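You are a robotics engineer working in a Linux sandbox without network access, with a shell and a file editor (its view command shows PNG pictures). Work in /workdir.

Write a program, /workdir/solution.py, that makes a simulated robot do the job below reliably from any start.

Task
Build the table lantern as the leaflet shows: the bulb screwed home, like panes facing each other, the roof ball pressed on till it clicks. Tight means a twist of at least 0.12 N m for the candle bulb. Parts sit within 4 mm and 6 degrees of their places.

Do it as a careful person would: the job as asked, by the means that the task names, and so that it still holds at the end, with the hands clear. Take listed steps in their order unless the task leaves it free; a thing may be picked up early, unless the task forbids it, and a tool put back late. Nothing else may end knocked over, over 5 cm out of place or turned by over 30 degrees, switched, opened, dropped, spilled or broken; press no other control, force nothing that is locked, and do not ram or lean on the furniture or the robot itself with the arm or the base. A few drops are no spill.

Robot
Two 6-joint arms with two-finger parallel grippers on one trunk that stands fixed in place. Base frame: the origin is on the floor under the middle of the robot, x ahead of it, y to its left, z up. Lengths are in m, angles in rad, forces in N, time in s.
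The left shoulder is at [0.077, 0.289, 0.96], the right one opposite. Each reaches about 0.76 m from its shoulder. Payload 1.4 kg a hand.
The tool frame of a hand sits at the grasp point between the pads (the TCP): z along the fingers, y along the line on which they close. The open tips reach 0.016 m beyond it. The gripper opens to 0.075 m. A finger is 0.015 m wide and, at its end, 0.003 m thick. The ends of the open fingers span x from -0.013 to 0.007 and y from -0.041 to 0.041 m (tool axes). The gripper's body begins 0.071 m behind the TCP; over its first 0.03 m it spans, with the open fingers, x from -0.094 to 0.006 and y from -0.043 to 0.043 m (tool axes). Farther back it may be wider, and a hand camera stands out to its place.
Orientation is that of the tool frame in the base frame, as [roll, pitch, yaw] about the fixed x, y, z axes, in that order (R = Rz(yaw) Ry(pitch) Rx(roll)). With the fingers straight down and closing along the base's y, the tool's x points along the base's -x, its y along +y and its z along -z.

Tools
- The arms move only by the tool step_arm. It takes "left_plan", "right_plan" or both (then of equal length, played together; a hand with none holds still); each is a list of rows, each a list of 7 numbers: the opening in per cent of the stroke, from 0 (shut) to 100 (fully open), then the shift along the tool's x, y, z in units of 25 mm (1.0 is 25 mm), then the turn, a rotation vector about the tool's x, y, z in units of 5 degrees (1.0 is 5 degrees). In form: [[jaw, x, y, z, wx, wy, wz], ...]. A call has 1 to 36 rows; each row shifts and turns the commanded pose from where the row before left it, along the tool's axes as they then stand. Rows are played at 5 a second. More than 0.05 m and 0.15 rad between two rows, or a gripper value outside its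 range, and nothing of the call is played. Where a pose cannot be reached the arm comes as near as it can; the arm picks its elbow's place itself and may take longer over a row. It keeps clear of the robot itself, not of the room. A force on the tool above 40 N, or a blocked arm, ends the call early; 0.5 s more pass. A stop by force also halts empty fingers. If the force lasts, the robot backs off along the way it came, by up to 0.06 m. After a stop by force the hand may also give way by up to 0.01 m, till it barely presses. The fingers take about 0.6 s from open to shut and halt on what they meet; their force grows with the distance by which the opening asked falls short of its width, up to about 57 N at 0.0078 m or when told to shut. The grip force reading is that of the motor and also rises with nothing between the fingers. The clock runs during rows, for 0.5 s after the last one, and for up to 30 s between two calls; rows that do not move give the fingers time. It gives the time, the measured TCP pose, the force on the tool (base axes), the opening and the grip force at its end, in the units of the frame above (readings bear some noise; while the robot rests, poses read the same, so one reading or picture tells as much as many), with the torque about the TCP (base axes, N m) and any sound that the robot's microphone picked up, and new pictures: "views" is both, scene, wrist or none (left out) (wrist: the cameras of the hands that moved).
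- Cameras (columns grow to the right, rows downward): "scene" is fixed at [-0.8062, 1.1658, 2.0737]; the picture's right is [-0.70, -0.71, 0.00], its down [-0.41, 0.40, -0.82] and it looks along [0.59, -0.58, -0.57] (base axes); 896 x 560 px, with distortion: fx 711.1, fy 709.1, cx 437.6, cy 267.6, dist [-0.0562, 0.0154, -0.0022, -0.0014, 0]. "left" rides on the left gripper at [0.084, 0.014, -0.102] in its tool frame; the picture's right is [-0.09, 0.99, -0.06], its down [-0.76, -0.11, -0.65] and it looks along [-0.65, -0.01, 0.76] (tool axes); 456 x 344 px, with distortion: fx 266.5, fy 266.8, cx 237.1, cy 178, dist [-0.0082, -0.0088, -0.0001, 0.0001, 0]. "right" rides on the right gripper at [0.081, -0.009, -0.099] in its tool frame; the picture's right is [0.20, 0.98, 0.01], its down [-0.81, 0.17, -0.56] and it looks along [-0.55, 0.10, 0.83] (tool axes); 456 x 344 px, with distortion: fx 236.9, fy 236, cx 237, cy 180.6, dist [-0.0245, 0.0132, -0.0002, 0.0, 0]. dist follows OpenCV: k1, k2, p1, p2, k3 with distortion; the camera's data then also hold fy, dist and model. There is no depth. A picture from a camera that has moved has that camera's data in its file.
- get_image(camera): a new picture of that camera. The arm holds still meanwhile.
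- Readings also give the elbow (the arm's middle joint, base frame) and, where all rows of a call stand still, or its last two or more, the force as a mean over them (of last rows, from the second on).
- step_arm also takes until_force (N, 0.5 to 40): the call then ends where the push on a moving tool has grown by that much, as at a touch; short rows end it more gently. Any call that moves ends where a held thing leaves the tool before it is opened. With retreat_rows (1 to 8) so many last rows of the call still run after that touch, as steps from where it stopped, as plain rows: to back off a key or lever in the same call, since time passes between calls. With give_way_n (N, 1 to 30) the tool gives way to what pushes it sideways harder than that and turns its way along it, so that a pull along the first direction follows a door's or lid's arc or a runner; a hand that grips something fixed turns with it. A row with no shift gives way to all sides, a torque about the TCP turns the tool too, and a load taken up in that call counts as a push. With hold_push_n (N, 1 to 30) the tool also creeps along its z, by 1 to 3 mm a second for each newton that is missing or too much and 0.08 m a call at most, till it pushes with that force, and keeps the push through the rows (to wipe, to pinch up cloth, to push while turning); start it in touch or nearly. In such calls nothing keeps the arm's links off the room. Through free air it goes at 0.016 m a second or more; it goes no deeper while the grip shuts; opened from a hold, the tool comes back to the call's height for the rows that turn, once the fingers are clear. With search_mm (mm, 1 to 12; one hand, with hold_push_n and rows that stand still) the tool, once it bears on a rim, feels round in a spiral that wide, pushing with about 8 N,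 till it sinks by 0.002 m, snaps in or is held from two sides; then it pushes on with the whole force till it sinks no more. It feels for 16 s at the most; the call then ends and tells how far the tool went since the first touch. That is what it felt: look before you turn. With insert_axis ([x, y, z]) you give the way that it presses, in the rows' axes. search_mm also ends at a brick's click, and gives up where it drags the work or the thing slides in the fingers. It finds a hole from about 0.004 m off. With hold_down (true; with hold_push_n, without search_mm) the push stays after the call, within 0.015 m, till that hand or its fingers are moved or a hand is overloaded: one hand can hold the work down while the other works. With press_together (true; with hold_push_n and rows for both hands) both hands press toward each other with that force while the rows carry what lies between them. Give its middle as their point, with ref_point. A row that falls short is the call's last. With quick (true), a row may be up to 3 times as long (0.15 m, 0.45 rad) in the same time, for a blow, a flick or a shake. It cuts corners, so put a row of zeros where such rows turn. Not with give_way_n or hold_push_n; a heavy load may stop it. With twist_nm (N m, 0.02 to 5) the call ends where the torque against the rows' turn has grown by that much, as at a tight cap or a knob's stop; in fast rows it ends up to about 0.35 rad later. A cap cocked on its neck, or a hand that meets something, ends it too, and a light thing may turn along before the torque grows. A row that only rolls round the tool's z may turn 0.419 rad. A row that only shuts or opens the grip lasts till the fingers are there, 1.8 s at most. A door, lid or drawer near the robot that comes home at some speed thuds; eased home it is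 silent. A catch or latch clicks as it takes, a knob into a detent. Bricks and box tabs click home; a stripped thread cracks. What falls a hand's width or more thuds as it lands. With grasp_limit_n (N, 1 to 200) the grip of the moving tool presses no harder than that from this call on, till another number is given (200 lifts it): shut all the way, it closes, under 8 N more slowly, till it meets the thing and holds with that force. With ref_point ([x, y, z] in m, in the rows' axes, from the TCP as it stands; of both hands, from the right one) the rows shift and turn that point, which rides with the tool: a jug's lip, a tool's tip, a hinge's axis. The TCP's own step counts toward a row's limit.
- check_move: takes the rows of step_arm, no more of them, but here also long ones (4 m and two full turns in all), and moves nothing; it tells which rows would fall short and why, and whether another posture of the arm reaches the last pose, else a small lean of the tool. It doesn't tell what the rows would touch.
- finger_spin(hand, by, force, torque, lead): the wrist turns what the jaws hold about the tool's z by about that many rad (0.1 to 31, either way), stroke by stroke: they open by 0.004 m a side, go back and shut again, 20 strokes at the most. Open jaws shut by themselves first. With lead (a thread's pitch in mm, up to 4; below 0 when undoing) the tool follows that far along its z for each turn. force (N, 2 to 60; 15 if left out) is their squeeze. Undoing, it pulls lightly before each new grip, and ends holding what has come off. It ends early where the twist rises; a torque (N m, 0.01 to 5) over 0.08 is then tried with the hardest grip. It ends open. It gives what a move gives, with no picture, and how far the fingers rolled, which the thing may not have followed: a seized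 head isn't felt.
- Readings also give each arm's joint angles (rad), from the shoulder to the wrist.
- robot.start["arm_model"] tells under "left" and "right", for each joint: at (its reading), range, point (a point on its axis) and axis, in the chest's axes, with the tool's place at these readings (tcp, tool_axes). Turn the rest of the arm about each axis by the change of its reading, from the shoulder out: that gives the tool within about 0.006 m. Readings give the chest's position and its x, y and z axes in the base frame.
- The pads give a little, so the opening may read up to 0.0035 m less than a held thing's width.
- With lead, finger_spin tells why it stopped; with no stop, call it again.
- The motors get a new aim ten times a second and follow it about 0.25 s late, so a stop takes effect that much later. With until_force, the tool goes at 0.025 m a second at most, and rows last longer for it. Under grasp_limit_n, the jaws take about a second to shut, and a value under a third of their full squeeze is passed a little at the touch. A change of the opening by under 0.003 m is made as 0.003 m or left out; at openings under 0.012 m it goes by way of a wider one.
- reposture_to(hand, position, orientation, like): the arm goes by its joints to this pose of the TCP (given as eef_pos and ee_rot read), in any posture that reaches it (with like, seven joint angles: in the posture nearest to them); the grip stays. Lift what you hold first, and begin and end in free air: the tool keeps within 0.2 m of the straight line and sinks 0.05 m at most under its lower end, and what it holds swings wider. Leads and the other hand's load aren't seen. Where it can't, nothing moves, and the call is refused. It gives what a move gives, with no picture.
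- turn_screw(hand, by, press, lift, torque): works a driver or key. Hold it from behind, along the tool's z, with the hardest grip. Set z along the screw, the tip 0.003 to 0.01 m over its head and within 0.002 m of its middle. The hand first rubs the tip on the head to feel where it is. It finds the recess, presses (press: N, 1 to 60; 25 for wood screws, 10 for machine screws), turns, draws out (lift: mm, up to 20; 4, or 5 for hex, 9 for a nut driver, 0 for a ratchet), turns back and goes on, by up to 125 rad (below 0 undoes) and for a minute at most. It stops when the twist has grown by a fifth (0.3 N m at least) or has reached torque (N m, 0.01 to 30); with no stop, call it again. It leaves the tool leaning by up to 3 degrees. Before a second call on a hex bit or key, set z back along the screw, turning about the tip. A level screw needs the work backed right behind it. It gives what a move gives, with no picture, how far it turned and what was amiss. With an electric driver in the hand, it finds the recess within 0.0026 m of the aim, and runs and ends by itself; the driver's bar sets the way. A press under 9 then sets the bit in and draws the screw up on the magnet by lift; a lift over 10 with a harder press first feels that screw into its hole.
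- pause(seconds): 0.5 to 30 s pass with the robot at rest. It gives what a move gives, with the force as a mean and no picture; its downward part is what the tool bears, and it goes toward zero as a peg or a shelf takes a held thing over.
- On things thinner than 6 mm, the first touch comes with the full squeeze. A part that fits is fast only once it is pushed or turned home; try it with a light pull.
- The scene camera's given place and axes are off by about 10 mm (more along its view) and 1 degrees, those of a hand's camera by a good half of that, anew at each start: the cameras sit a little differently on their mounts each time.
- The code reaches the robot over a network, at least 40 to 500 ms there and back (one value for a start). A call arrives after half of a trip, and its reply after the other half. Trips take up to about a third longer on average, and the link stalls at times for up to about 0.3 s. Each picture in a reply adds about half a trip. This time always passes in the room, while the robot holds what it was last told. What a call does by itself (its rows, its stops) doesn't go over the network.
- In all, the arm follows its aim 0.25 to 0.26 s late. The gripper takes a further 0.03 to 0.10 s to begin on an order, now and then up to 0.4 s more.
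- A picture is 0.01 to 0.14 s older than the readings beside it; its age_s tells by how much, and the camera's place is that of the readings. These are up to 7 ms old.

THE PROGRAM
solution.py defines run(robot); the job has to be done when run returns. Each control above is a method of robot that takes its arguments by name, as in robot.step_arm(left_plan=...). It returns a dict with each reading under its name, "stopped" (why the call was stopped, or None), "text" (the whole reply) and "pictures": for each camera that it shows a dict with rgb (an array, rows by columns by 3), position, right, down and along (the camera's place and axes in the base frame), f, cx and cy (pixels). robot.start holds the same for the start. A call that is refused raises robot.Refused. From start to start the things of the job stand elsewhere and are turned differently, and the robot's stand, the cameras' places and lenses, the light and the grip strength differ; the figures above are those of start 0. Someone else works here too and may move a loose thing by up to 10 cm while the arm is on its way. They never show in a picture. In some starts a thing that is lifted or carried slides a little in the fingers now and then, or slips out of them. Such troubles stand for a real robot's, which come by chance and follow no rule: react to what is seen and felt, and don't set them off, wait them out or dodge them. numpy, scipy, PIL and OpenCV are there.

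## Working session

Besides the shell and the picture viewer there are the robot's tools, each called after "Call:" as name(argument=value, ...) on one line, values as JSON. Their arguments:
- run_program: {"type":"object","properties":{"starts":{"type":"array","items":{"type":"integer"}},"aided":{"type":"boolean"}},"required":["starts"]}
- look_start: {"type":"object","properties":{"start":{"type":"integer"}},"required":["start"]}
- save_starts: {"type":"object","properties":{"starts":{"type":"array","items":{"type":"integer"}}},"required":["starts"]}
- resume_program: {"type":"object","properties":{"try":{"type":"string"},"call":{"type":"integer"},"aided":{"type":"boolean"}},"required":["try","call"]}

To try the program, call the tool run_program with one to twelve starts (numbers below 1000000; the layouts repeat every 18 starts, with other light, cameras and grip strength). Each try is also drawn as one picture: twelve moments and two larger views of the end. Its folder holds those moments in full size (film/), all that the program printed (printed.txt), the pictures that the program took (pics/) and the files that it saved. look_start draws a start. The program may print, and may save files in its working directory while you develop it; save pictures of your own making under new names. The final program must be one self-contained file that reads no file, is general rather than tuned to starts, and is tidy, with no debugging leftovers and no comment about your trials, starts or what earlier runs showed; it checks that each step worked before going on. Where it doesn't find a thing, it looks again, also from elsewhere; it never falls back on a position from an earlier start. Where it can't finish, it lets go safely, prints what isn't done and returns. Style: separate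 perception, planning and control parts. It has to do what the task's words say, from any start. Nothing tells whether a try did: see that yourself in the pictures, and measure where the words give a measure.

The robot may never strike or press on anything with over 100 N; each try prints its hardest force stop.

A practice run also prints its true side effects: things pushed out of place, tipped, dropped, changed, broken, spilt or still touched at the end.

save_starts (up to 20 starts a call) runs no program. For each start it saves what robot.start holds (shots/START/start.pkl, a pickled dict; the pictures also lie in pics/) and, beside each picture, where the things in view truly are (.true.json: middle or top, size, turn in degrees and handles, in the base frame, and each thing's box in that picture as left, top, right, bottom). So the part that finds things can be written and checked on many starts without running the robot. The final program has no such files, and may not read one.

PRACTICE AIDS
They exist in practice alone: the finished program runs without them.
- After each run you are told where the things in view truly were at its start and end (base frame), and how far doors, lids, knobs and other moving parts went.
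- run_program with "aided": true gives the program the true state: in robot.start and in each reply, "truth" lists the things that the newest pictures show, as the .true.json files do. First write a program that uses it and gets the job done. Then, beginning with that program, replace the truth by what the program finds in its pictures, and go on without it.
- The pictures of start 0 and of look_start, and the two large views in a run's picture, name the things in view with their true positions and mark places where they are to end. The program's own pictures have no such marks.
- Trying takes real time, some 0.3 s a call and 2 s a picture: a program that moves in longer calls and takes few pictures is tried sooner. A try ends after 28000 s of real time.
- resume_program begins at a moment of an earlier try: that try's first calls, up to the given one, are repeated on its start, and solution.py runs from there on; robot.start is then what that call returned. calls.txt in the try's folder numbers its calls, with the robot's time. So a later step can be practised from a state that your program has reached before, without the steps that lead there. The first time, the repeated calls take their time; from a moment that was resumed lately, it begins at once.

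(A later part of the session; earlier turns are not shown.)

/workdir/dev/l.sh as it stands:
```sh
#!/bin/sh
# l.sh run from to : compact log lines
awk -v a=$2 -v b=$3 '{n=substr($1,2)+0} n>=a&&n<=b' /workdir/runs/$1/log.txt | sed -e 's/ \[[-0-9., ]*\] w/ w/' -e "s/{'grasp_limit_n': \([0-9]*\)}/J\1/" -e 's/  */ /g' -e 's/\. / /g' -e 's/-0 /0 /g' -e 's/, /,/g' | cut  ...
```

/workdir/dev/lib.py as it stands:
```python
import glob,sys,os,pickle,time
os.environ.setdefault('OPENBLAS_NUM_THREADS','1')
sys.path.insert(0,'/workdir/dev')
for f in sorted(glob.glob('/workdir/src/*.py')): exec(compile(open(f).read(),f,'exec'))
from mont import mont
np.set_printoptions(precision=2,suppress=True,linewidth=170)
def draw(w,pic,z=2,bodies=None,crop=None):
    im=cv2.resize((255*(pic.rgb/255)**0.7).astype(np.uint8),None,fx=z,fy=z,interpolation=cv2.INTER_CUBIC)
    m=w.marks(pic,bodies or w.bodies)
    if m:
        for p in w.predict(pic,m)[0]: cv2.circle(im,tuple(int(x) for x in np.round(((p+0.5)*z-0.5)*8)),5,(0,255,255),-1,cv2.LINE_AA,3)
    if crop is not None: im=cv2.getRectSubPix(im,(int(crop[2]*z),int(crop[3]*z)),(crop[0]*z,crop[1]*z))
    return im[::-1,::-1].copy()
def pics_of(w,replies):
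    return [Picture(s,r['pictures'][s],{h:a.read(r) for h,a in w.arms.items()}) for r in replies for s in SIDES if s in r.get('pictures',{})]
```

Call:
run_program(starts=[84,85,86,87,88,89,98,99,100,102,103,107], aided=true)

```text
start 84: the program ran to its end; ended at 1601 s after 626 calls; force stops 0; side effects: none; picture: runs/038_start84/film.png
truly, at the start (base frame, m): lantern plinth middle [0.536, -0.225, 0.762], turned 126.0 degrees; grooved post middle [0.583, 0.059, 0.81], turned -149.0 degrees; grooved post middle [0.607, 0.018, 0.81], turned -59.0 degrees; grooved post middle [0.632, -0.023, 0.81], turned 121.0 degrees; grooved post middle [0.656, -0.064, 0.81], turned -149.0 degrees; lantern pane middle [0.32, -0.233, 0.795], turned 31.0 degrees; lantern pane middle [0.36, -0.3, 0.795], turned 31.0 degrees; lantern pane middle [0.296, -0.192, 0.795], turned 31.0 degrees; lantern pane middle [0.342, -0.269, 0.795], turned 31.0 degrees; top frame middle [0.398, -0.041, 0.738], turned -36.0 degrees; copper roof middle [0.222, -0.104, 0.763], turned -149.0 degrees; candle bulb middle [0.551, 0.112, 0.784], turned 31.0 degrees; roof ball middle [0.439, -0.31, 0.742], turned -84.0 degrees; black neck sleeve middle [0.219, -0.336, 0.739], turned -122.0 degrees; linen shade middle [0.194, -0.515, 0.779], turned -131.0 degrees; glazed ball middle [0.12, -0.382, 0.754], turned -152.0 degrees
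truly, at the end (base frame, m): lantern plinth middle [0.392, -0.052, 0.762], turned 167.0 degrees; grooved post middle [0.431, -0.115, 0.818], turned -103.0 degrees; grooved post middle [0.454, -0.013, 0.818], turned -12.0 degrees; grooved post middle [0.354, 0.01, 0.818], turned 76.0 degrees; lantern pane middle [0.443, -0.063, 0.822], turned 77.0 degrees; lantern pane middle [0.404, -0.002, 0.822], turned -13.0 degrees; top frame middle [0.393, -0.053, 0.886], turned -13.0 degrees; copper roof middle [0.393, -0.053, 0.917], turned 78.0 degrees; roof ball middle [0.393, -0.053, 0.954], turned -159.0 degrees; linen shade middle [0.194, -0.515, 0.779], turned -131.0 degrees; black neck sleeve middle [0.219, -0.336, 0.739], turned -122.0 degrees; glazed ball middle [0.12, -0.382, 0.754], turned -152.0 degrees; leaflet middle [0.723, -0.349, 0.865], turned -146.0 degrees
The lantern is built.

start 85: the program ran to its end; ended at 1669 s after 652 calls; force stops 0; side effects: none; picture: runs/038_start85/film.png
truly, at the start (base frame, m): lantern plinth middle [0.498, -0.049, 0.773], turned -102.0 degrees; grooved post middle [0.357, 0.095, 0.825], turned -99.0 degrees; grooved post middle [0.408, 0.087, 0.825], turned -9.0 degrees; grooved post middle [0.458, 0.079, 0.825], turned 171.0 degrees; grooved post middle [0.508, 0.07, 0.825], turned -99.0 degrees; lantern pane middle [0.364, -0.286, 0.808], turned -99.0 degrees; lantern pane middle [0.458, -0.301, 0.808], turned -99.0 degrees; lantern pane middle [0.414, -0.294, 0.808], turned -99.0 degrees; lantern pane middle [0.496, -0.307, 0.808], turned -99.0 degrees; top frame middle [0.311, -0.076, 0.748], turned -102.0 degrees; copper roof middle [0.278, -0.247, 0.774], turned -109.0 degrees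; candle bulb middle [0.292, 0.105, 0.797], turned 81.0 degrees; roof ball middle [0.52, -0.206, 0.752], turned -38.0 degrees; black neck sleeve middle [0.459, -0.445, 0.749], turned -110.0 degrees; glazed ball middle [0.35, -0.55, 0.765], turned -118.0 degrees
truly, at the end (base frame, m): lantern plinth middle [0.326, -0.046, 0.773], turned -89.0 degrees; grooved post middle [0.381, 0.01, 0.834], turned 1.0 degrees; grooved post middle [0.382, -0.101, 0.834], turned -89.0 degrees; grooved post middle [0.271, 0.009, 0.834], turned 90.0 degrees; lantern pane middle [0.382, -0.045, 0.837], turned -90.0 degrees; lantern pane middle [0.327, 0.009, 0.837], turned -179.0 degrees; top frame middle [0.327, -0.046, 0.906], turned -179.0 degrees; copper roof middle [0.327, -0.045, 0.939], turned -89.0 degrees; roof ball middle [0.327, -0.045, 0.978], turned -142.0 degrees; glazed ball middle [0.35, -0.55, 0.765], turned -118.0 degrees; black neck sleeve middle [0.459, -0.445, 0.749], turned -110.0 degrees; brass-footed lampholder middle [0.447, -0.594, 0.762], turned 104.0 degrees; linen shade middle [0.569, -0.555, 0.789], turned -147.0 degrees; brass foot cup middle [0.363, -0.659, 0.747], turned -145.0 degrees; maple barrel middle [0.316, -0.722, 0.755], turned -136.0 degrees
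truly, parts that move: white spares box right lid wing turns from 90 (shut) to 0 (open) degrees: 0 at the start, 0 to 0 on the way, 0 at the end
post 2: the post does not sit where it should
pressing the roof ball on: the right arm is at the end of its reach
The lantern is built.

start 86: the program ran to its end; ended at 1692 s after 652 calls; force stops 0; side effects: none; picture: runs/038_start86/film.png
truly, at the start (base frame, m): lantern plinth middle [0.504, 0.065, 0.773], turned -158.0 degrees; grooved post middle [0.34, 0.168, 0.821], turned -88.0 degrees; grooved post middle [0.387, 0.17, 0.821], turned 2.0 degrees; grooved post middle [0.434, 0.172, 0.821], turned -178.0 degrees; grooved post middle [0.481, 0.174, 0.821], turned -88.0 degrees; lantern pane middle [0.553, -0.198, 0.805], turned 92.0 degrees; lantern pane middle [0.512, -0.2, 0.805], turned -88.0 degrees; lantern pane middle [0.47, -0.202, 0.805], turned -88.0 degrees; lantern pane middle [0.424, -0.204, 0.805], turned 92.0 degrees; top frame middle [0.319, 0.049, 0.75], turned -87.0 degrees; copper roof middle [0.331, -0.2, 0.774], turned -75.0 degrees; candle bulb middle [0.278, 0.166, 0.794], turned 92.0 degrees; roof ball middle [0.576, -0.092, 0.753], turned -43.0 degrees; glazed ball middle [0.435, -0.416, 0.764], turned -74.0 degrees; black neck sleeve middle [0.518, -0.359, 0.75], turned -38.0 degrees; brass-footed lampholder middle [0.549, -0.498, 0.765], turned 57.0 degrees
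truly, at the end (base frame, m): lantern plinth middle [0.337, -0.021, 0.773], turned -179.0 degrees; grooved post middle [0.388, 0.031, 0.828], turned 1.0 degrees; grooved post middle [0.285, 0.03, 0.828], turned 91.0 degrees; grooved post middle [0.287, -0.073, 0.828], turned -179.0 degrees; lantern pane middle [0.287, -0.021, 0.832], turned -89.0 degrees; top frame middle [0.338, -0.02, 0.896], turned -89.0 degrees; copper roof middle [0.337, -0.019, 0.925], turned -89.0 degrees; roof ball middle [0.337, -0.019, 0.962], turned -87.0 degrees; glazed ball middle [0.435, -0.416, 0.764], turned -74.0 degrees; black neck sleeve middle [0.518, -0.359, 0.75], turned -38.0 degrees; brass-footed lampholder middle [0.549, -0.498, 0.765], turned 57.0 degrees; bulb packet middle [0.537, 0.554, 0.763], turned -52.0 degrees; brass foot cup middle [0.538, -0.569, 0.75], turned -50.0 degrees; linen shade middle [0.654, -0.454, 0.788], turned -145.0 degrees; maple barrel middle [0.512, -0.639, 0.756], turned -117.0 degrees
the top frame: the frame is no longer where it was
the top frame: the left arm was stopped on its way: stopped in row 5 (left hand): the held thing left the tool; the commanded pose is now the measured one
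the top frame: the frame slipped out of the fingers
The lantern is built.

start 87: the program ran to its end; ended at 1596 s after 585 calls; force stops 0; side effects: none; picture: runs/038_start87/film.png
truly, at the start (base frame, m): lantern plinth middle [0.51, -0.034, 0.772], turned 160.0 degrees; grooved post middle [0.325, 0.136, 0.825], turned -88.0 degrees; grooved post middle [0.376, 0.138, 0.825], turned 2.0 degrees; grooved post middle [0.428, 0.14, 0.825], turned -178.0 degrees; grooved post middle [0.479, 0.142, 0.825], turned -88.0 degrees; lantern pane middle [0.406, -0.236, 0.808], turned -88.0 degrees; lantern pane middle [0.502, -0.232, 0.808], turned -88.0 degrees; lantern pane middle [0.457, -0.234, 0.808], turned -88.0 degrees; lantern pane middle [0.541, -0.23, 0.808], turned -88.0 degrees; top frame middle [0.302, 0.001, 0.747], turned -175.0 degrees; copper roof middle [0.299, -0.202, 0.773], turned 24.0 degrees; candle bulb middle [0.257, 0.133, 0.796], turned 92.0 degrees; roof ball middle [0.615, -0.183, 0.751], turned -37.0 degrees; black neck sleeve middle [0.505, -0.424, 0.748], turned -128.0 degrees; glazed ball middle [0.419, -0.48, 0.762], turned -39.0 degrees; linen shade middle [0.67, -0.395, 0.788], turned -64.0 degrees
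truly, at the end (base frame, m): lantern plinth middle [0.31, -0.02, 0.772], turned 179.0 degrees; grooved post middle [0.365, -0.077, 0.834], turned -91.0 degrees; grooved post middle [0.253, -0.075, 0.834], turned 179.0 degrees; lantern pane middle [0.309, -0.076, 0.837], turned 180.0 degrees; top frame middle [0.31, -0.02, 0.907], turned -1.0 degrees; copper roof middle [0.31, -0.02, 0.94], turned -2.0 degrees; roof ball middle [0.31, -0.02, 0.98], turned -88.0 degrees; glazed ball middle [0.419, -0.48, 0.762], turned -39.0 degrees; black neck sleeve middle [0.505, -0.424, 0.748], turned -128.0 degrees; brass foot cup middle [0.458, -0.559, 0.746], turned -63.0 degrees; brass-footed lampholder middle [0.569, -0.514, 0.76], turned 75.0 degrees; maple barrel middle [0.519, -0.629, 0.754], turned -35.0 degrees; linen shade middle [0.67, -0.395, 0.788], turned -64.0 degrees
truly, parts that move: white spares box right lid wing turns from 90 (shut) to 0 (open) degrees: 0 at the start, 0 to 0 on the way, 0 at the end; white spares box lid flap turns from 90 (shut) to 0 (open) degrees: 0 at the start, 0 to 0 on the way, 0 at the end
The lantern is built.

start 88: the program ran to its end; ended at 2154 s after 688 calls; force stops 0; side effects: none; picture: runs/038_start88/film.png
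truly, at the start (base frame, m): lantern plinth middle [0.488, -0.131, 0.77], turned -26.0 degrees; grooved post middle [0.356, 0.065, 0.816], turned -98.0 degrees; grooved post middle [0.4, 0.059, 0.816], turned -8.0 degrees; grooved post middle [0.444, 0.053, 0.816], turned 172.0 degrees; grooved post middle [0.488, 0.047, 0.816], turned -98.0 degrees; lantern pane middle [0.458, -0.327, 0.801], turned -98.0 degrees; lantern pane middle [0.419, -0.322, 0.801], turned -98.0 degrees; lantern pane middle [0.496, -0.332, 0.801], turned -98.0 degrees; lantern pane middle [0.381, -0.316, 0.801], turned -98.0 degrees; top frame middle [0.301, -0.082, 0.748], turned -110.0 degrees; copper roof middle [0.278, -0.246, 0.771], turned -102.0 degrees; candle bulb middle [0.298, 0.073, 0.791], turned 82.0 degrees; roof ball middle [0.465, -0.013, 0.751], turned -123.0 degrees; black neck sleeve middle [0.369, -0.437, 0.749], turned -88.0 degrees; glazed ball middle [0.432, -0.546, 0.765], turned -59.0 degrees; white spares box right lid wing middle [0.576, 0.584, 0.744], turned to 0.0 degrees (shut 90.0, open 0.0)
truly, at the end (base frame, m): lantern plinth middle [0.312, -0.052, 0.77], turned -5.0 degrees; grooved post middle [0.355, -0.105, 0.823], turned -95.0 degrees; grooved post middle [0.364, -0.009, 0.823], turned -5.0 degrees; lantern pane middle [0.317, -0.005, 0.826], turned 175.0 degrees; top frame middle [0.312, -0.052, 0.886], turned -5.0 degrees; copper roof middle [0.312, -0.053, 0.915], turned -95.0 degrees; roof ball middle [0.312, -0.053, 0.949], turned -95.0 degrees; black neck sleeve middle [0.369, -0.437, 0.749], turned -88.0 degrees; glazed ball middle [0.432, -0.546, 0.765], turned -59.0 degrees; brass foot cup middle [0.346, -0.607, 0.749], turned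 -85.0 degrees; brass-footed lampholder middle [0.44, -0.672, 0.763], turned 61.0 degrees; linen shade middle [0.616, -0.56, 0.787], turned -121.0 degrees
truly, parts that move: white spares box right lid wing turns from 90 (shut) to 0 (open) degrees: 0 at the start, 0 to 0 on the way, 0 at the end
post 1: something has been moved where the post is to go
post 2: something has been moved where the post is to go
pressing the roof ball on: the ball did not click
The lantern is built.

start 89: the program ran to its end; ended at 1569 s after 649 calls; force stops 0; side effects: none; picture: runs/038_start89/film.png
truly, at the start (base frame, m): lantern plinth middle [0.58, 0.072, 0.763], turned 149.0 degrees; grooved post middle [0.553, 0.278, 0.814], turned -126.0 degrees; grooved post middle [0.593, 0.249, 0.814], turned -36.0 degrees; grooved post middle [0.633, 0.22, 0.814], turned 144.0 degrees; grooved post middle [0.673, 0.191, 0.814], turned -126.0 degrees; lantern pane middle [0.427, -0.094, 0.797], turned 54.0 degrees; lantern pane middle [0.387, -0.065, 0.797], turned 54.0 degrees; lantern pane middle [0.493, -0.141, 0.797], turned 54.0 degrees; lantern pane middle [0.463, -0.12, 0.797], turned 54.0 degrees; top frame middle [0.454, 0.191, 0.739], turned -128.0 degrees; copper roof middle [0.332, 0.026, 0.764], turned -146.0 degrees; candle bulb middle [0.5, 0.316, 0.786], turned 54.0 degrees; roof ball middle [0.456, -0.216, 0.742], turned -37.0 degrees; brass-footed lampholder middle [0.299, -0.389, 0.751], turned 71.0 degrees; linen shade middle [0.444, -0.446, 0.778], turned -104.0 degrees; brass foot cup middle [0.223, -0.358, 0.738], turned -110.0 degrees
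truly, at the end (base frame, m): lantern plinth middle [0.437, 0.167, 0.763], turned 135.0 degrees; grooved post middle [0.437, 0.091, 0.822], turned -135.0 degrees; grooved post middle [0.437, 0.243, 0.822], turned 45.0 degrees; grooved post middle [0.361, 0.168, 0.822], turned 135.0 degrees; lantern pane middle [0.4, 0.129, 0.825], turned 135.0 degrees; lantern pane middle [0.399, 0.206, 0.825], turned 45.0 degrees; top frame middle [0.436, 0.167, 0.893], turned 135.0 degrees; copper roof middle [0.436, 0.166, 0.924], turned -135.0 degrees; roof ball middle [0.436, 0.166, 0.963], turned -102.0 degrees; linen shade middle [0.444, -0.446, 0.778], turned -104.0 degrees; glazed ball middle [0.332, -0.289, 0.754], turned -148.0 degrees; round lamp foot middle [0.359, -0.579, 0.82], turned -169.0 degrees; black neck sleeve middle [0.349, -0.222, 0.739], turned 179.0 degrees; leaflet middle [0.51, -0.697, 0.865], turned -126.0 degrees
The lantern is built.

start 98: the program ran to its end; ended at 1506 s after 574 calls; force stops 0; side effects: none; picture: runs/038_start98/film.png
truly, at the start (base frame, m): lantern plinth middle [0.507, -0.243, 0.77], turned -54.0 degrees; grooved post middle [0.32, -0.135, 0.82], turned -76.0 degrees; grooved post middle [0.367, -0.123, 0.82], turned 14.0 degrees; grooved post middle [0.415, -0.112, 0.82], turned -166.0 degrees; grooved post middle [0.462, -0.1, 0.82], turned -76.0 degrees; lantern pane middle [0.474, -0.483, 0.804], turned -76.0 degrees; lantern pane middle [0.562, -0.462, 0.804], turned -76.0 degrees; lantern pane middle [0.521, -0.472, 0.804], turned -76.0 degrees; lantern pane middle [0.598, -0.453, 0.804], turned -76.0 degrees; top frame middle [0.326, -0.275, 0.746], turned -73.0 degrees; copper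 roof middle [0.347, -0.457, 0.771], turned 15.0 degrees; candle bulb middle [0.258, -0.15, 0.792], turned 104.0 degrees; roof ball middle [0.628, -0.172, 0.749], turned 40.0 degrees; white spares box right lid wing middle [0.342, 0.43, 0.741], turned to 0.0 degrees (shut 90.0, open 0.0); white spares box right back ear middle [0.311, 0.513, 0.741], turned to 0.0 degrees (shut 90.0, open 0.0); white spares box lid flap middle [0.476, 0.382, 0.741], turned to 0.0 degrees (shut 90.0, open 0.0)
truly, at the end (base frame, m): lantern plinth middle [0.401, -0.264, 0.77], turned -13.0 degrees; grooved post middle [0.465, -0.224, 0.828], turned -13.0 degrees; grooved post middle [0.361, -0.201, 0.828], turned 77.0 degrees; grooved post middle [0.338, -0.304, 0.828], turned 167.0 degrees; grooved post middle [0.441, -0.327, 0.828], turned -103.0 degrees; lantern pane middle [0.39, -0.316, 0.831], turned -13.0 degrees; lantern pane middle [0.413, -0.212, 0.831], turned -12.0 degrees; lantern pane middle [0.35, -0.252, 0.831], turned 77.0 degrees; top frame middle [0.401, -0.264, 0.897], turned -13.0 degrees; copper roof middle [0.401, -0.265, 0.928], turned -13.0 degrees; roof ball middle [0.401, -0.265, 0.966], turned 149.0 degrees; bulb packet middle [0.492, 0.266, 0.758], turned 28.0 degrees; black neck sleeve middle [0.573, -0.594, 0.747], turned -109.0 degrees
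truly, parts that move: white spares box right lid wing turns from 90 (shut) to 0 (open) degrees: 0 at the start, 0 to 0 on the way, 0 at the end; white spares box right back ear turns from 90 (shut) to 0 (open) degrees: 0 at the start, 0 to 0 on the way, 0 at the end; white spares box lid flap turns from 90 (shut) to 0 (open) degrees: 0 at the start, 0 to 0 on the way, 0 at the end; white spares box lid turns from 90 (shut) to 0 (open) degrees: 0 at the start, 0 to 0 on the way, 0 at the end; white spares box left lid wing turns from 90 (shut) to 0 (open) degrees: 0 at the start, 0 to 0 on the way, 0 at the end; white spares box back wall turns from 90 (shut) to 0 (open) degrees: -0 at the start, -0 to -0 on the way, -0 at the end
The lantern is built.

start 99: the program ran to its end; ended at 1919 s after 766 calls; force stops 0; side effects: none; picture: runs/038_start99/film.png
truly, at the start (base frame, m): lantern plinth middle [0.577, -0.008, 0.767], turned -122.0 degrees; grooved post middle [0.548, 0.227, 0.819], turned -137.0 degrees; grooved post middle [0.583, 0.19, 0.819], turned -47.0 degrees; grooved post middle [0.618, 0.153, 0.819], turned 133.0 degrees; grooved post middle [0.653, 0.116, 0.819], turned -137.0 degrees; lantern pane middle [0.322, -0.079, 0.802], turned -137.0 degrees; lantern pane middle [0.383, -0.144, 0.802], turned -137.0 degrees; lantern pane middle [0.352, -0.111, 0.802], turned -137.0 degrees; lantern pane middle [0.414, -0.176, 0.802], turned -137.0 degrees; top frame middle [0.46, 0.161, 0.742], turned -132.0 degrees; copper roof middle [0.249, -0.008, 0.768], turned -143.0 degrees; candle bulb middle [0.502, 0.276, 0.79], turned 43.0 degrees; roof ball middle [0.49, -0.154, 0.745], turned -129.0 degrees; black neck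 sleeve middle [0.254, -0.283, 0.742], turned -145.0 degrees; glazed ball middle [0.202, -0.32, 0.758], turned -161.0 degrees; linen shade middle [0.349, -0.425, 0.78], turned 176.0 degrees
truly, at the end (base frame, m): lantern plinth middle [0.407, 0.083, 0.767], turned -104.0 degrees; grooved post middle [0.474, 0.124, 0.827], turned -14.0 degrees; grooved post middle [0.367, 0.15, 0.827], turned 77.0 degrees; lantern pane middle [0.421, 0.137, 0.831], turned 167.0 degrees; top frame middle [0.407, 0.083, 0.9], turned -103.0 degrees; copper roof middle [0.407, 0.083, 0.932], turned -13.0 degrees; roof ball middle [0.407, 0.083, 0.972], turned -86.0 degrees; linen shade middle [0.349, -0.425, 0.78], turned 176.0 degrees; brass-footed lampholder middle [0.199, -0.409, 0.755], turned -9.0 degrees; glazed ball middle [0.202, -0.32, 0.758], turned -161.0 degrees; black neck sleeve middle [0.254, -0.283, 0.742], turned -145.0 degrees; leaflet middle [0.327, -0.724, 0.868], turned -137.0 degrees; round lamp foot middle [0.115, -0.566, 0.826], turned -174.0 degrees
post 2: the post does not sit where it should
the roof: the right arm was stopped on its way: stopped in row 7 (right hand): the held thing left the tool; the commanded pose is now the measured one
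the roof: the roof slipped out of the fingers
The lantern is built.

start 100: the program ran to its end; ended at 1922 s after 647 calls; force stops 0; side effects: none; picture: runs/038_start100/film.png
truly, at the start (base frame, m): lantern plinth middle [0.566, -0.036, 0.759], turned -17.0 degrees; grooved post middle [0.561, 0.203, 0.806], turned -136.0 degrees; grooved post middle [0.593, 0.17, 0.806], turned -46.0 degrees; grooved post middle [0.626, 0.137, 0.806], turned 134.0 degrees; grooved post middle [0.658, 0.104, 0.806], turned -136.0 degrees; lantern pane middle [0.402, -0.17, 0.791], turned 44.0 degrees; lantern pane middle [0.373, -0.141, 0.791], turned -136.0 degrees; lantern pane middle [0.426, -0.195, 0.791], turned 44.0 degrees; lantern pane middle [0.341, -0.108, 0.791], turned -136.0 degrees; top frame middle [0.468, 0.127, 0.736], turned -40.0 degrees; copper roof middle [0.254, -0.03, 0.76], turned -137.0 degrees; candle bulb middle [0.518, 0.247, 0.78], turned 44.0 degrees; roof ball middle [0.49, -0.354, 0.74], turned -105.0 degrees; black neck sleeve middle [0.321, -0.273, 0.737], turned -170.0 degrees; linen shade middle [0.348, -0.394, 0.776], turned -176.0 degrees; glazed ball middle [0.168, -0.292, 0.751], turned -83.0 degrees
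truly, at the end (base frame, m): lantern plinth middle [0.399, 0.064, 0.759], turned -75.0 degrees; grooved post middle [0.435, 0.126, 0.814], turned 15.0 degrees; grooved post middle [0.338, 0.1, 0.814], turned 105.0 degrees; grooved post middle [0.461, 0.029, 0.814], turned -75.0 degrees; lantern pane middle [0.448, 0.078, 0.817], turned 105.0 degrees; lantern pane middle [0.387, 0.113, 0.817], turned 15.0 degrees; top frame middle [0.4, 0.065, 0.88], turned 15.0 degrees; copper roof middle [0.399, 0.066, 0.91], turned -165.0 degrees; roof ball middle [0.399, 0.066, 0.946], turned 138.0 degrees; linen shade middle [0.348, -0.394, 0.776], turned -176.0 degrees; brass-footed lampholder middle [0.233, -0.422, 0.753], turned 45.0 degrees; black neck sleeve middle [0.321, -0.273, 0.737], turned -170.0 degrees; glazed ball middle [0.168, -0.292, 0.751], turned -83.0 degrees; brass foot cup middle [0.142, -0.402, 0.737], turned -105.0 degrees; leaflet middle [0.349, -0.715, 0.863], turned -131.0 degrees; round lamp foot middle [0.137, -0.567, 0.832], turned -146.0 degrees
The lantern is built.

start 102: the program ran to its end; ended at 1762 s after 670 calls; force stops 0; side effects: none; picture: runs/038_start102/film.png
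truly, at the start (base frame, m): lantern plinth middle [0.536, -0.225, 0.762], turned 126.0 degrees; grooved post middle [0.583, 0.059, 0.81], turned -149.0 degrees; grooved post middle [0.607, 0.018, 0.81], turned -59.0 degrees; grooved post middle [0.632, -0.023, 0.81], turned 121.0 degrees; grooved post middle [0.656, -0.064, 0.81], turned -149.0 degrees; lantern pane middle [0.32, -0.233, 0.795], turned 31.0 degrees; lantern pane middle [0.36, -0.3, 0.795], turned 31.0 degrees; lantern pane middle [0.296, -0.192, 0.795], turned 31.0 degrees; lantern pane middle [0.342, -0.269, 0.795], turned 31.0 degrees; top frame middle [0.398, -0.041, 0.738], turned -36.0 degrees; copper roof middle [0.222, -0.104, 0.763], turned -149.0 degrees; candle bulb middle [0.551, 0.112, 0.784], turned 31.0 degrees; roof ball middle [0.439, -0.31, 0.742], turned -84.0 degrees; black neck sleeve middle [0.219, -0.336, 0.739], turned -122.0 degrees; glazed ball middle [0.12, -0.382, 0.754], turned -152.0 degrees; linen shade middle [0.194, -0.515, 0.779], turned -131.0 degrees
truly, at the end (base frame, m): lantern plinth middle [0.39, -0.052, 0.762], turned 166.0 degrees; grooved post middle [0.429, -0.114, 0.818], turned -104.0 degrees; grooved post middle [0.453, -0.014, 0.818], turned -14.0 degrees; grooved post middle [0.352, 0.011, 0.818], turned 76.0 degrees; lantern pane middle [0.441, -0.063, 0.822], turned 76.0 degrees; lantern pane middle [0.379, -0.102, 0.822], turned -13.0 degrees; lantern pane middle [0.403, -0.001, 0.822], turned -13.0 degrees; top frame middle [0.391, -0.051, 0.886], turned -14.0 degrees; copper roof middle [0.392, -0.051, 0.917], turned 76.0 degrees; roof ball middle [0.392, -0.051, 0.954], turned -86.0 degrees; linen shade middle [0.194, -0.515, 0.779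], turned -131.0 degrees; black neck sleeve middle [0.219, -0.336, 0.739], turned -122.0 degrees; glazed ball middle [0.12, -0.382, 0.754], turned -152.0 degrees; leaflet middle [0.723, -0.349, 0.865], turned -146.0 degrees
setting the plinth within reach: the right arm was stopped on its way: stopped in row 10 (right hand): the held thing left the tool; the commanded pose is now the measured one
setting the plinth within reach: the frame slipped out of the fingers
The lantern is built.

start 103: the program ran to its end; ended at 1407 s after 548 calls; force stops 0; side effects: none; picture: runs/038_start103/film.png
truly, at the start (base frame, m): lantern plinth middle [0.498, -0.049, 0.773], turned -102.0 degrees; grooved post middle [0.357, 0.095, 0.825], turned -99.0 degrees; grooved post middle [0.408, 0.087, 0.825], turned -9.0 degrees; grooved post middle [0.458, 0.079, 0.825], turned 171.0 degrees; grooved post middle [0.508, 0.07, 0.825], turned -99.0 degrees; lantern pane middle [0.364, -0.286, 0.808], turned -99.0 degrees; lantern pane middle [0.458, -0.301, 0.808], turned -99.0 degrees; lantern pane middle [0.414, -0.294, 0.808], turned -99.0 degrees; lantern pane middle [0.496, -0.307, 0.808], turned -99.0 degrees; top frame middle [0.311, -0.076, 0.748], turned -102.0 degrees; copper roof middle [0.278, -0.247, 0.774], turned -109.0 degrees; candle bulb middle [0.292, 0.105, 0.797], turned 81.0 degrees; roof ball middle [0.52, -0.206, 0.752], turned -38.0 degrees; black neck sleeve middle [0.459, -0.445, 0.749], turned -110.0 degrees; glazed ball middle [0.35, -0.55, 0.765], turned -118.0 degrees; brass-footed lampholder middle [0.447, -0.594, 0.762], turned 104.0 degrees
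truly, at the end (base frame, m): lantern plinth middle [0.324, -0.047, 0.773], turned -96.0 degrees; grooved post middle [0.385, 0.002, 0.834], turned -6.0 degrees; grooved post middle [0.275, 0.014, 0.834], turned 83.0 degrees; grooved post middle [0.262, -0.096, 0.834], turned 173.0 degrees; lantern pane middle [0.33, 0.008, 0.837], turned 174.0 degrees; top frame middle [0.324, -0.047, 0.906], turned 174.0 degrees; copper roof middle [0.325, -0.048, 0.939], turned -96.0 degrees; roof ball middle [0.325, -0.048, 0.978], turned -154.0 degrees; glazed ball middle [0.35, -0.55, 0.765], turned -118.0 degrees; black neck sleeve middle [0.459, -0.445, 0.749], turned -110.0 degrees; brass-footed lampholder middle [0.447, -0.594, 0.762], turned 104.0 degrees; linen shade middle [0.569, -0.555, 0.789], turned -147.0 degrees; brass foot cup middle [0.363, -0.659, 0.747], turned -145.0 degrees; maple barrel middle [0.316, -0.722, 0.755], turned -136.0 degrees
truly, parts that move: white spares box right lid wing turns from 90 (shut) to 0 (open) degrees: 0 at the start, 0 to 0 on the way, 0 at the end
The lantern is built.

start 107: the program ran to its end; ended at 2003 s after 779 calls; force stops 0; side effects: none; picture: runs/038_start107/film.png
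truly, at the start (base frame, m): lantern plinth middle [0.58, 0.072, 0.763], turned 149.0 degrees; grooved post middle [0.553, 0.278, 0.814], turned -126.0 degrees; grooved post middle [0.593, 0.249, 0.814], turned -36.0 degrees; grooved post middle [0.633, 0.22, 0.814], turned 144.0 degrees; grooved post middle [0.673, 0.191, 0.814], turned -126.0 degrees; lantern pane middle [0.427, -0.094, 0.797], turned 54.0 degrees; lantern pane middle [0.387, -0.065, 0.797], turned 54.0 degrees; lantern pane middle [0.493, -0.141, 0.797], turned 54.0 degrees; lantern pane middle [0.463, -0.12, 0.797], turned 54.0 degrees; top frame middle [0.454, 0.191, 0.739], turned -128.0 degrees; copper roof middle [0.332, 0.026, 0.764], turned -146.0 degrees; candle bulb middle [0.5, 0.316, 0.786], turned 54.0 degrees; roof ball middle [0.456, -0.216, 0.742], turned -37.0 degrees; black neck sleeve middle [0.349, -0.222, 0.739], turned 179.0 degrees; glazed ball middle [0.332, -0.289, 0.754], turned -148.0 degrees; brass foot cup middle [0.223, -0.358, 0.738], turned -110.0 degrees
truly, at the end (base frame, m): lantern plinth middle [0.436, 0.167, 0.763], turned 136.0 degrees; grooved post middle [0.435, 0.243, 0.822], turned 46.0 degrees; grooved post middle [0.36, 0.166, 0.822], turned 136.0 degrees; grooved post middle [0.513, 0.168, 0.822], turned -44.0 degrees; lantern pane middle [0.474, 0.205, 0.825], turned 135.0 degrees; lantern pane middle [0.397, 0.205, 0.825], turned 46.0 degrees; top frame middle [0.436, 0.166, 0.893], turned 46.0 degrees; copper roof middle [0.436, 0.166, 0.924], turned -134.0 degrees; roof ball middle [0.436, 0.166, 0.963], turned -121.0 degrees; linen shade middle [0.444, -0.446, 0.778], turned -104.0 degrees; brass-footed lampholder middle [0.299, -0.389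, 0.751], turned 71.0 degrees; glazed ball middle [0.332, -0.289, 0.754], turned -148.0 degrees; brass foot cup middle [0.223, -0.358, 0.738], turned -110.0 degrees; round lamp foot middle [0.359, -0.579, 0.82], turned -169.0 degrees; black neck sleeve middle [0.349, -0.222, 0.739], turned 179.0 degrees; maple barrel middle [0.153, -0.388, 0.746], turned -93.0 degrees
setting the plinth within reach: the left arm was stopped on its way: stopped in row 14 (left hand): the held thing left the tool; the commanded pose is now the measured one
setting the plinth within reach: the frame slipped out of the fingers
setting the plinth within reach: the frame is no longer where it was
setting the plinth within reach: the frame is no longer where it was
green pane 2: the right arm cannot get to its goal
pressing the roof ball on: it is not clear which way the ball points
pressing the roof ball on: the ball does not go in
The lantern is built.
```

```bash
cd /workdir; cp -r src src_038; cd dev; python verify.py 038 | cut -c1-190; cd ..; python dev/sum.py 038 85 88 99 107 | sed 's/ |[0-9]*@[0-9]* [a-zA-Z0-9]* >plx[0-9] |/ |/g'
```

```text
84 post n4 xy1.1 z56-56 t0 y1 | pane n4 xy1.8 z60-60 t0 y0 | frame n1 xy1.4 z125-125 t0 y0 | roof n1 xy1.4 z156-156 t0 y1 | bulb n1 xy0.0 z55-55 t0 | ball n1 xy1.4 z193-193 t0 [0.01, 0.06]
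85 post n4 xy1.4 z58-58 t0 y1 | pane n4 xy2.0 z60-60 t0 y1 | frame n1 xy1.0 z125-125 t0 y0 | roof n1 xy1.4 z156-156 t0 y0 | bulb n1 xy0.0 z57-57 t0 | ball n1 xy1.4 z193-193 t0 [0.05, 0.04]
86 post n4 xy1.0 z56-56 t0 y0 | pane n4 xy1.5 z60-60 t0 y0 | frame n1 xy1.4 z126-126 t0 y0 | roof n1 xy2.0 z155-155 t0 y0 | bulb n1 xy0.0 z55-55 t0 | ball n1 xy2.0 z193-193 t0 [0.03, 0.1]
87 post n4 xy0.2 z58-58 t0 y0 | pane n4 xy0.1 z61-61 t0 y1 | frame n1 xy0.0 z126-126 t0 y0 | roof n1 xy0.0 z156-156 t0 y1 | bulb n1 xy0.0 z57-57 t0 | ball n1 xy0.0 z194-194 t0 [0.01, 0.03]
88 post n4 xy1.1 z57-57 t0 y0 | pane n4 xy1.3 z60-60 t0 y0 | frame n1 xy0.0 z125-125 t0 y0 | roof n1 xy1.0 z157-157 t0 y0 | bulb n1 xy0.0 z56-56 t0 | ball n1 xy1.0 z193-193 t0 [0.06, 0.04]
89 post n4 xy1.0 z57-57 t0 y0 | pane n4 xy1.0 z60-60 t0 y1 | frame n1 xy1.0 z126-126 t0 y0 | roof n1 xy1.4 z156-156 t0 y0 | bulb n1 xy0.0 z56-56 t0 | ball n1 xy1.4 z193-193 t0 [0.05, 0.09]
98 post n4 xy0.9 z57-57 t0 y0 | pane n4 xy1.1 z60-60 t0 y1 | frame n1 xy0.0 z125-125 t0 y0 | roof n1 xy1.0 z156-156 t0 y0 | bulb n1 xy0.0 z56-56 t0 | ball n1 xy1.0 z193-193 t0 [0.05, 0.05]
99 post n4 xy1.2 z57-57 t0 y1 | pane n4 xy1.4 z60-60 t0 y1 | frame n1 xy0.0 z125-125 t0 y1 | roof n1 xy0.0 z156-156 t0 y1 | bulb n1 xy0.0 z56-56 t0 | ball n1 xy0.0 z193-193 t0 [0.09, 0.13]
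00 post n4 xy0.8 z57-57 t0 y0 | pane n4 xy1.8 z60-60 t0 y0 | frame n1 xy1.4 z125-125 t0 y0 | roof n1 xy2.0 z156-156 t0 y0 | bulb n1 xy0.0 z56-56 t0 | ball n1 xy2.0 z194-194 t0 [0.11, 0.05]
02 post n4 xy1.5 z56-56 t0 y0 | pane n4 xy1.7 z60-60 t0 y1 | frame n1 xy1.4 z125-125 t0 y0 | roof n1 xy2.2 z156-156 t0 y0 | bulb n1 xy0.0 z55-55 t0 | ball n1 xy2.2 z193-193 t0 [0.06, 0.02]
03 post n4 xy1.4 z58-58 t0 y1 | pane n4 xy1.2 z60-60 t1 y1 | frame n1 xy0.0 z125-125 t0 y0 | roof n1 xy1.4 z156-156 t0 y0 | bulb n1 xy0.0 z57-57 t0 | ball n1 xy1.4 z193-193 t0 [0.07, 0.01]
07 post n4 xy1.0 z57-57 t0 y0 | pane n4 xy0.9 z60-60 t0 y1 | frame n1 xy1.0 z126-126 t0 y0 | roof n1 xy1.0 z156-156 t0 y0 | bulb n1 xy0.0 z56-56 t0 | ball n1 xy1.0 z193-193 t0 [0.03, 0.11]
start85 |0@0 |1@23 frR20 >pl plR10 >ta frR30 >ta |2@91 buL0 >plx1 buR1 |4@214 poL14 >plx2 {248: post does not sit where it should} poR15 >plx1 |6@307 poL14 >plx1 |8@370 paR30 >plx1 |10@443 paR30 >plx1 |12@510 roR15 >plx2 |13@547 LOST:ball@551 baR6 >rox2 {594: right arm is at end of its reach} baL81 >rox2 baR5 <646: heard: snap> |14@650 END@652
start88 |0@0 |1@23 frR30 >pl plR0 >ta frR35 >ta |2@84 buR0 >plx1 buR1 |3@181 poL14 LOST:roof@186 LOST:plinth@186 >pl LOST:post rack@201 {203: something has been moved where post is to go} >plx1 |4@245 poL14 LOST:roof@256 LOST:plinth@256 >pl {272: something has been moved where post is to go} >plx1 |6@337 poR15 >plx1 |8@410 paR23 >plx7 |10@503 paR23 >plx1 |12@570 roR10 >pl LOST:post rack@589x1 |13@600 LOST:ball@614 baR17 >rox2 baR4 {673: ball did not click} baR5 <682: heard: snap> |14@686 END@688
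start99 |0@0 |1@24 frL35 >pl plR30 >ta frL30 >ta |2@107 buL1 >plx1 buL1 |4@251 poL22 >plx2 {287: post does not sit where it should} poL22 >plx1 |5@320 poL37 >plx2 poL1 |6@373 poL45 >plx4 poR15 >plx2 |8@499 paR37 >plx1 |10@567 paL15 >plx1 |12@644 roR30 >pl <656: stopped in row 7 (right hand): the held thing left the tool; the comma> {656: right arm was stopped on its way: stopped in} {657: roof slipped out of fingers} LOST:roof@662 roL10 >plx1 |13@702 LOST:ball@707 baR1 >rox2 baL14 <760: heard: snap> |14@764 END@766
start107 |0@0 |1@23 frL25 >pl <35: stopped in row 14 (left hand): the held thing left the tool; the comma> {35: left arm was stopped on its way: stopped in } {36: frame slipped out of fingers} LOST:frame@39 frL35 {46: frame is no longer where it was} frL30 {49: frame is no longer where it was} frL30 >pl plL30 >ta frL30 >ta |2@114 buL1 >plx1 buL1 |4@228 poL22 >plx1 |5@260 poL29 >plx1 poL1 |6@306 poL52 >plx1 poL7 |8@388 paR15 >pax1 paL30 >plx1 |10@490 paR52 {491: right arm cannot get to its goal} paR45 >plx1 |12@560 roL20 >plx1 |13@592 LOST:ball@595 {642: it is not clear which way ball points} baR4 >ro {701: ball does not go in} >ta LOST:ball@717 baR10 >rox3 baL6 <773: heard: snap> |14@777 END@779
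```

```bash
cd /workdir; W=140 dev/l.sh 038_start85 237 249; echo; W=140 dev/l.sh 038_start99 276 288; echo; W=140 dev/l.sh 038_start85 588 599; echo;  W=140 dev/l.sh 038_start88 183 203 | grep look; W=140 dev/l.sh 038_start88 667 684
```

```text
[237] look r scen 0.80/609 post 0.52/77 d[ 0.5 -0.1 -0.4 0 0 -0.1]
[237] POKE
[238]  l 15 t649 [380.5 10 910.3] [-3.8,3.9,-0.8] w20.3 50.4
[238] threaded [-0.8 0.1 -5.2 1.6 0.2 0.6] [ 0 -1.57 129.81 99.6 ]
[239]  l 6 t651 [380.4 14.4 900.5] [3.3,-4.4,4.7] w20.3 49.3
[240]  l 5 t653 [380.3 14.5 900 ] [1.0,-1.4,7.1] w20.3 50.3
[241] look l scen 0.86/581 post 0.78/105 d[-0.1 0.2 0.1 0.1 0 -0.1]
[241] lowered [-1 0 4.1 0.1 -0.2 -0.4]
[242]  l 15 t657 [379.6 17.1 892.3] [-0.1,-0.9,26.7] w20.3 50.1
[243]  l 14 t661 [381.8 14.2 900.2] [1.2,-0.6,0.7] w20.3 50.4
[244]  l 4 t662 [381.8 14.2 900.4] [1.5,-1.2,0.3] w20.3 50.6
[245]  l 3 J200 t664 [381.6 14.1 900.3] [2.3,-2.5,1.0] w32.5 0.1
[246]  l 6 t666 [367.5 15 943.6] [0.4,-0.3,-2.4] w32.5 0.0
[247] look l scen 0.87/545 post 0.79/102 d[-0.8 0.6 -0.5 -0.3 -1 0.2]
[248] look r scen 0.81/599 post 0.67/79 d[ 0.8 0 -0.4 0 -0.1 -0.1]
[248] SITS post False [ 1.3 -0.2 3.6 -0.3 -1.6 -0.3] TRUTH [0.381,0.009,0.834] est-true [ 5 -1 0.] yaw 1.0 tilt 0
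[248] SETBACK the post does not sit where it should
[248] REACH post right cost 0.5 [ 0 0 114.6 -119.3 119.3 15.7] tilt 15 w 21.2
[249]  l 23 t672 [ 409.9 195.1 1005.9] [1.3,-3.1,0.7] w32.5 0.0

[276] look l scen 0.91/516 post 0.88/135 d[ 0.2 0 0 0 -0.1 0 ]
[277] look r scen 0.86/485 post 0.77/137 d[-0.2 0 0 0 0.1 0.1]
[277] POKE
[278]  l 15 t734 [471.3 123.6 888.9] [4.9,-1.4,0.7] w20.4 58.6
[278] threaded [ 0 -0.4 -6.7 0.9 -1 0.8] [-2 0 61.29 86.28]
[279]  l 6 t736 [473.4 125.7 875.6] [-3.6,0.9,3.8] w20.4 58.6
[280] look l scen 0.87/474 post 0.91/125 d[ 0.2 0 0 0 -0.1 0 ]
[280] lowered [ 0.5 -0.4 -0.2 0.4 -0.5 0 ]
[281]  l 17 t741 [468.2 127.7 866.8] [-2.2,1.0,26.1] w20.4 58.1
[282]  l 16 t744 [474.7 125.5 878.2] [-4.9,2.2,-0.8] w20.4 57.8
[283]  l 4 t746 [475 125.5 880.5] [-4.2,2.2,-1.4] w20.4 57.9
[284]  l 3 J200 t748 [474.9 125.5 880.6] [0.1,0.0,-0.5] w32.3 0.2
[285]  l 6 t750 [456.9 129.5 922.3] [0.6,0.4,-3.9] w32.3 0.0
[286] look l scen 0.92/491 post 0.72/125 d[-0.6 0.6 0.3 -0.4 0.1 -0.2]
[287] look r scen 0.86/489 post 0.65/141 d[-1.2 0.1 0.4 0.1 0.2 0.2]
[287] SITS post False [ 0 0.3 5.2 0 0 0.4] TRUTH [0.474,0.124,0.827] est-true [ 6 -6 2.] yaw -14.0 tilt 0
[287] SETBACK the post does not sit where it should
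[287] REACH post left cost 0.6 [ 0 0 114.9 0 157.5 0 ] tilt 22 w 21.3
[288]  r 19 t755 [ 422.4 -218.4 966.7] [-1.9,0.7,-2.9] w4.6 0.1

[588]  r 6 t1519 [327 -61.8 984.3] [0.4,-1.8,2.3] w19.6 50.0
[589]  r 5 t1520 [328.6 -61.6 983.5] [-3.5,-1.4,3.1] w19.6 49.7
[590] look r scen 0.24/49 ball 0.88/32 d[-0.9 0.2 0 0.5 2.2 -0.3]
[591] look r scen 0.25/49 ball 0.97/32 d[-0.3 0 -0.1 0 0.7 0 ]
[592] look l scen 0.33/136 ball 0.90/28 d[ 0.6 0.1 0.3 0.4 -0.7 -0.3]
[592] lowered [ 0.5 -0.2 1.5 -1 0.6 0 ]
[593]  r 6 t1523 [328.8 -59.9 984.2] [-1.5,-1.5,0.2] w19.6 49.6
[594]  r 3 J200 t1525 [329.5 -60.4 981.3] [-1.0,-0.2,-0.3] w31.5 0.0
[594] SETBACK the right arm is at the end of its reach
[594] REACH ball left cost 0.9 [ 0 6.2 19.6 76.6 76.6 -64.3] tilt 81 w 21.4
[595]  r 28 t1538 [ 446.5 -200.5 1020.4] [-2.5,-0.6,-3.0] w31.5 0.1
[596]  r 28 t1544 [ 327.7 -392.9 1033.6] [-2.7,1.6,-2.4] w4.9 0.0
[597]  l 31 t1552 [306.3 -28.6 982.2] [0.6,-0.3,1.9] w39.2 0.1
[598] look l scen 0.72/128 ball 0.86/40 d[-2.7 1.5 -0.6 0 0.2 0 ]
[599]  l 5 t1554 [304.6 -32.3 979.9] [-0.2,3.0,0.2] w39.2 0.1

[186] look l scen 0.63/424 post 0.76/77 d[0 0 0 0 0 -0.] LOST:plinth LOST:roof
[189] look l scen 0.78/296 post 0.78/81 d[-1.8 -1 0.7 0.2 0.7 0.3] LOST:plinth LOST:roof
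[198] look l scen 0.87/252 post 0.84/90 d[ 0.4 -0.2 -0.3 -0.4 -0.4 -0.1] LOST:plinth LOST:roof
[201] look l scen 0.65/447 post 0.92/133 d[ 0.6 0.3 -0.2 0.1 -0.3 0 ] LOST:plinth LOST:roof LOST:post rack
[203] look r scen 0.91/211 post 0.70/57 d[ 0 0.2 0 -0.1 0 -0.1] LOST:plinth LOST:roof LOST:post rack
[667]  r 5 t2094 [311.4 -51.9 955.6] [-0.9,-0.2,-2.1] w37.0 0.1
[667] grasp err [-1 0.9 7.5 -1.2 -0.3 0.6] TRUTH [0.313,-0.051,0.95] est-true [ 3 -11 -2.] yaw -92.0 tilt 0
[668]  r 3 J200 t2095 [312 -51.1 956.6] [-0.9,0.5,0.1] w16.8 57.1
[669]  r 18 t2100 [306.5 -51.7 946.3] [0.7,0.6,27.8] w16.9 56.9
[670]  r 14 t2104 [310.8 -50.5 956.2] [-1.4,-4.0,1.6] w16.9 56.7
[671]  r 3 J200 t2106 [310.9 -49.2 956.5] [-1.2,-2.5,0.3] w30.8 0.0
[672]  r 5 t2107 [306.3 -45.4 989.2] [-0.2,-2.5,-1.9] w30.8 0.1
[673] look r scen 0.91/361 ball 0.64/26 d[-0.5 -0.1 0.2 -0.1 0 0 ]
[673] SETBACK the ball did not click
[673] REACH ball right cost 1.3 [ -1.7 1 23.5 45.3 169.2 -2 ] tilt 5 w 18.7
[674]  r 22 t2116 [ 303.6 -65.4 1010.5] [-1.7,-1.4,-1.2] w36.8 0.1
[675]  r 21 t2121 [304.4 -49.2 990.9] [2.7,3.3,1.3] w36.8 0.0
[676] look r scen 0.83/341 ball 0.82/33 d[-0.1 -0.1 -0.1 0.1 -0.1 -0.1]
[677]  r 5 t2124 [304.4 -51.4 990.6] [3.9,3.5,0.6] w36.8 0.1
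[678]  r 5 t2126 [304.7 -51.1 993 ] [-2.0,-0.8,-0.9] w36.8 0.1
[679]  r 5 t2128 [309.8 -49.8 961 ] [-0.9,0.9,1.6] w36.8 0.2
[680] look r scen 0.83/351 ball 0.81/39 d[-0.1 0 -0.1 -0.1 0 0 ]
[680] grasp err [-0.5 -0.2 0.9 0.1 0.3 0.2] TRUTH [0.312,-0.053,0.95] est-true [ 4 -10 -2.] yaw -95.0 tilt 0
[681]  r 3 J200 t2130 [309.5 -49.9 960.3] [-1.8,-0.4,0.8] w17.4 56.2
[682]  r 15 t2134 [307.8 -50.5 950.6] [-0.7,-1.1,26.0] w17.4 56.1 !!heard: snap
[683]  r 13 t2138 [308.5 -49.5 958.6] [2.5,2.3,1.2] w17.6 57.4
[684]  r 3 J200 t2140 [308.6 -49.5 958.4] [1.5,1.3,0.9] w30.6 0.1
```

```bash
cd /workdir/dev; python show.py 038_start88 3 0.55 186b 201b 256b && python -c "
from PIL import Image;print(Image.open('a.png').size)"
```

```text
(1503, 378)
```

View /workdir/dev/a.png

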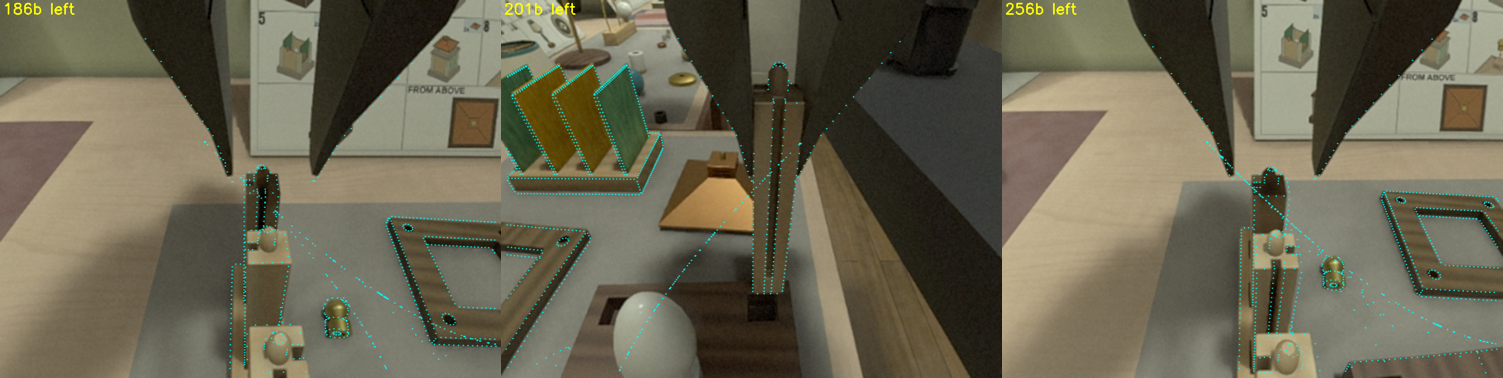

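```bash
cd /workdir; sed -n '/^def missing/,$p' src/25_search.py; sed -n '/^def standoff/,/^def access_cost/p' src/30_planning.py
```

```text
def missing(body, match):
    return match.amount > (8 if body.kind == "ball" else 30) and match.share < least_share(body)


def observe(world, picture, focus=()):
    """Takes a picture into the estimate and marks as lost what it shows to be gone."""
    things = [body for body in world.placed() if world.lies_loose(body) and body not in focus]
    scenery = [part for thing in things for part in riders(world, thing)
               if part.kind not in ROUND_KINDS and not set(part.chain()) & set(focus)]
    matches = world.try_fit(picture, scenery)
    for thing in things:
        match = verdict(world, thing, matches)
        if thing.parent in focus or match.amount > 50 and missing(thing, match):
            match = track(world, picture, thing)
            thing.lost = match.amount > 50 and match.share < 0.75 * least_share(thing)
    for body in focus:
        matches[body] = track(world, picture, body)
    for post in world.all("post"):
        if post in matches and matches[post].share > least_share(post):
            note_grooves(world, picture, post)
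    return matches
def standoff(arm, tools, depth):
    """Where the open hand is just clear of the part that it grasps at these tool poses."""
    back = tools @ shift(z=-depth - 0.024)
    return eased(arm, back, back, 10 * DEG)


def access_cost(space, places, rises, grasps, wanted=True, play=0.0, least_room=0.05):
```

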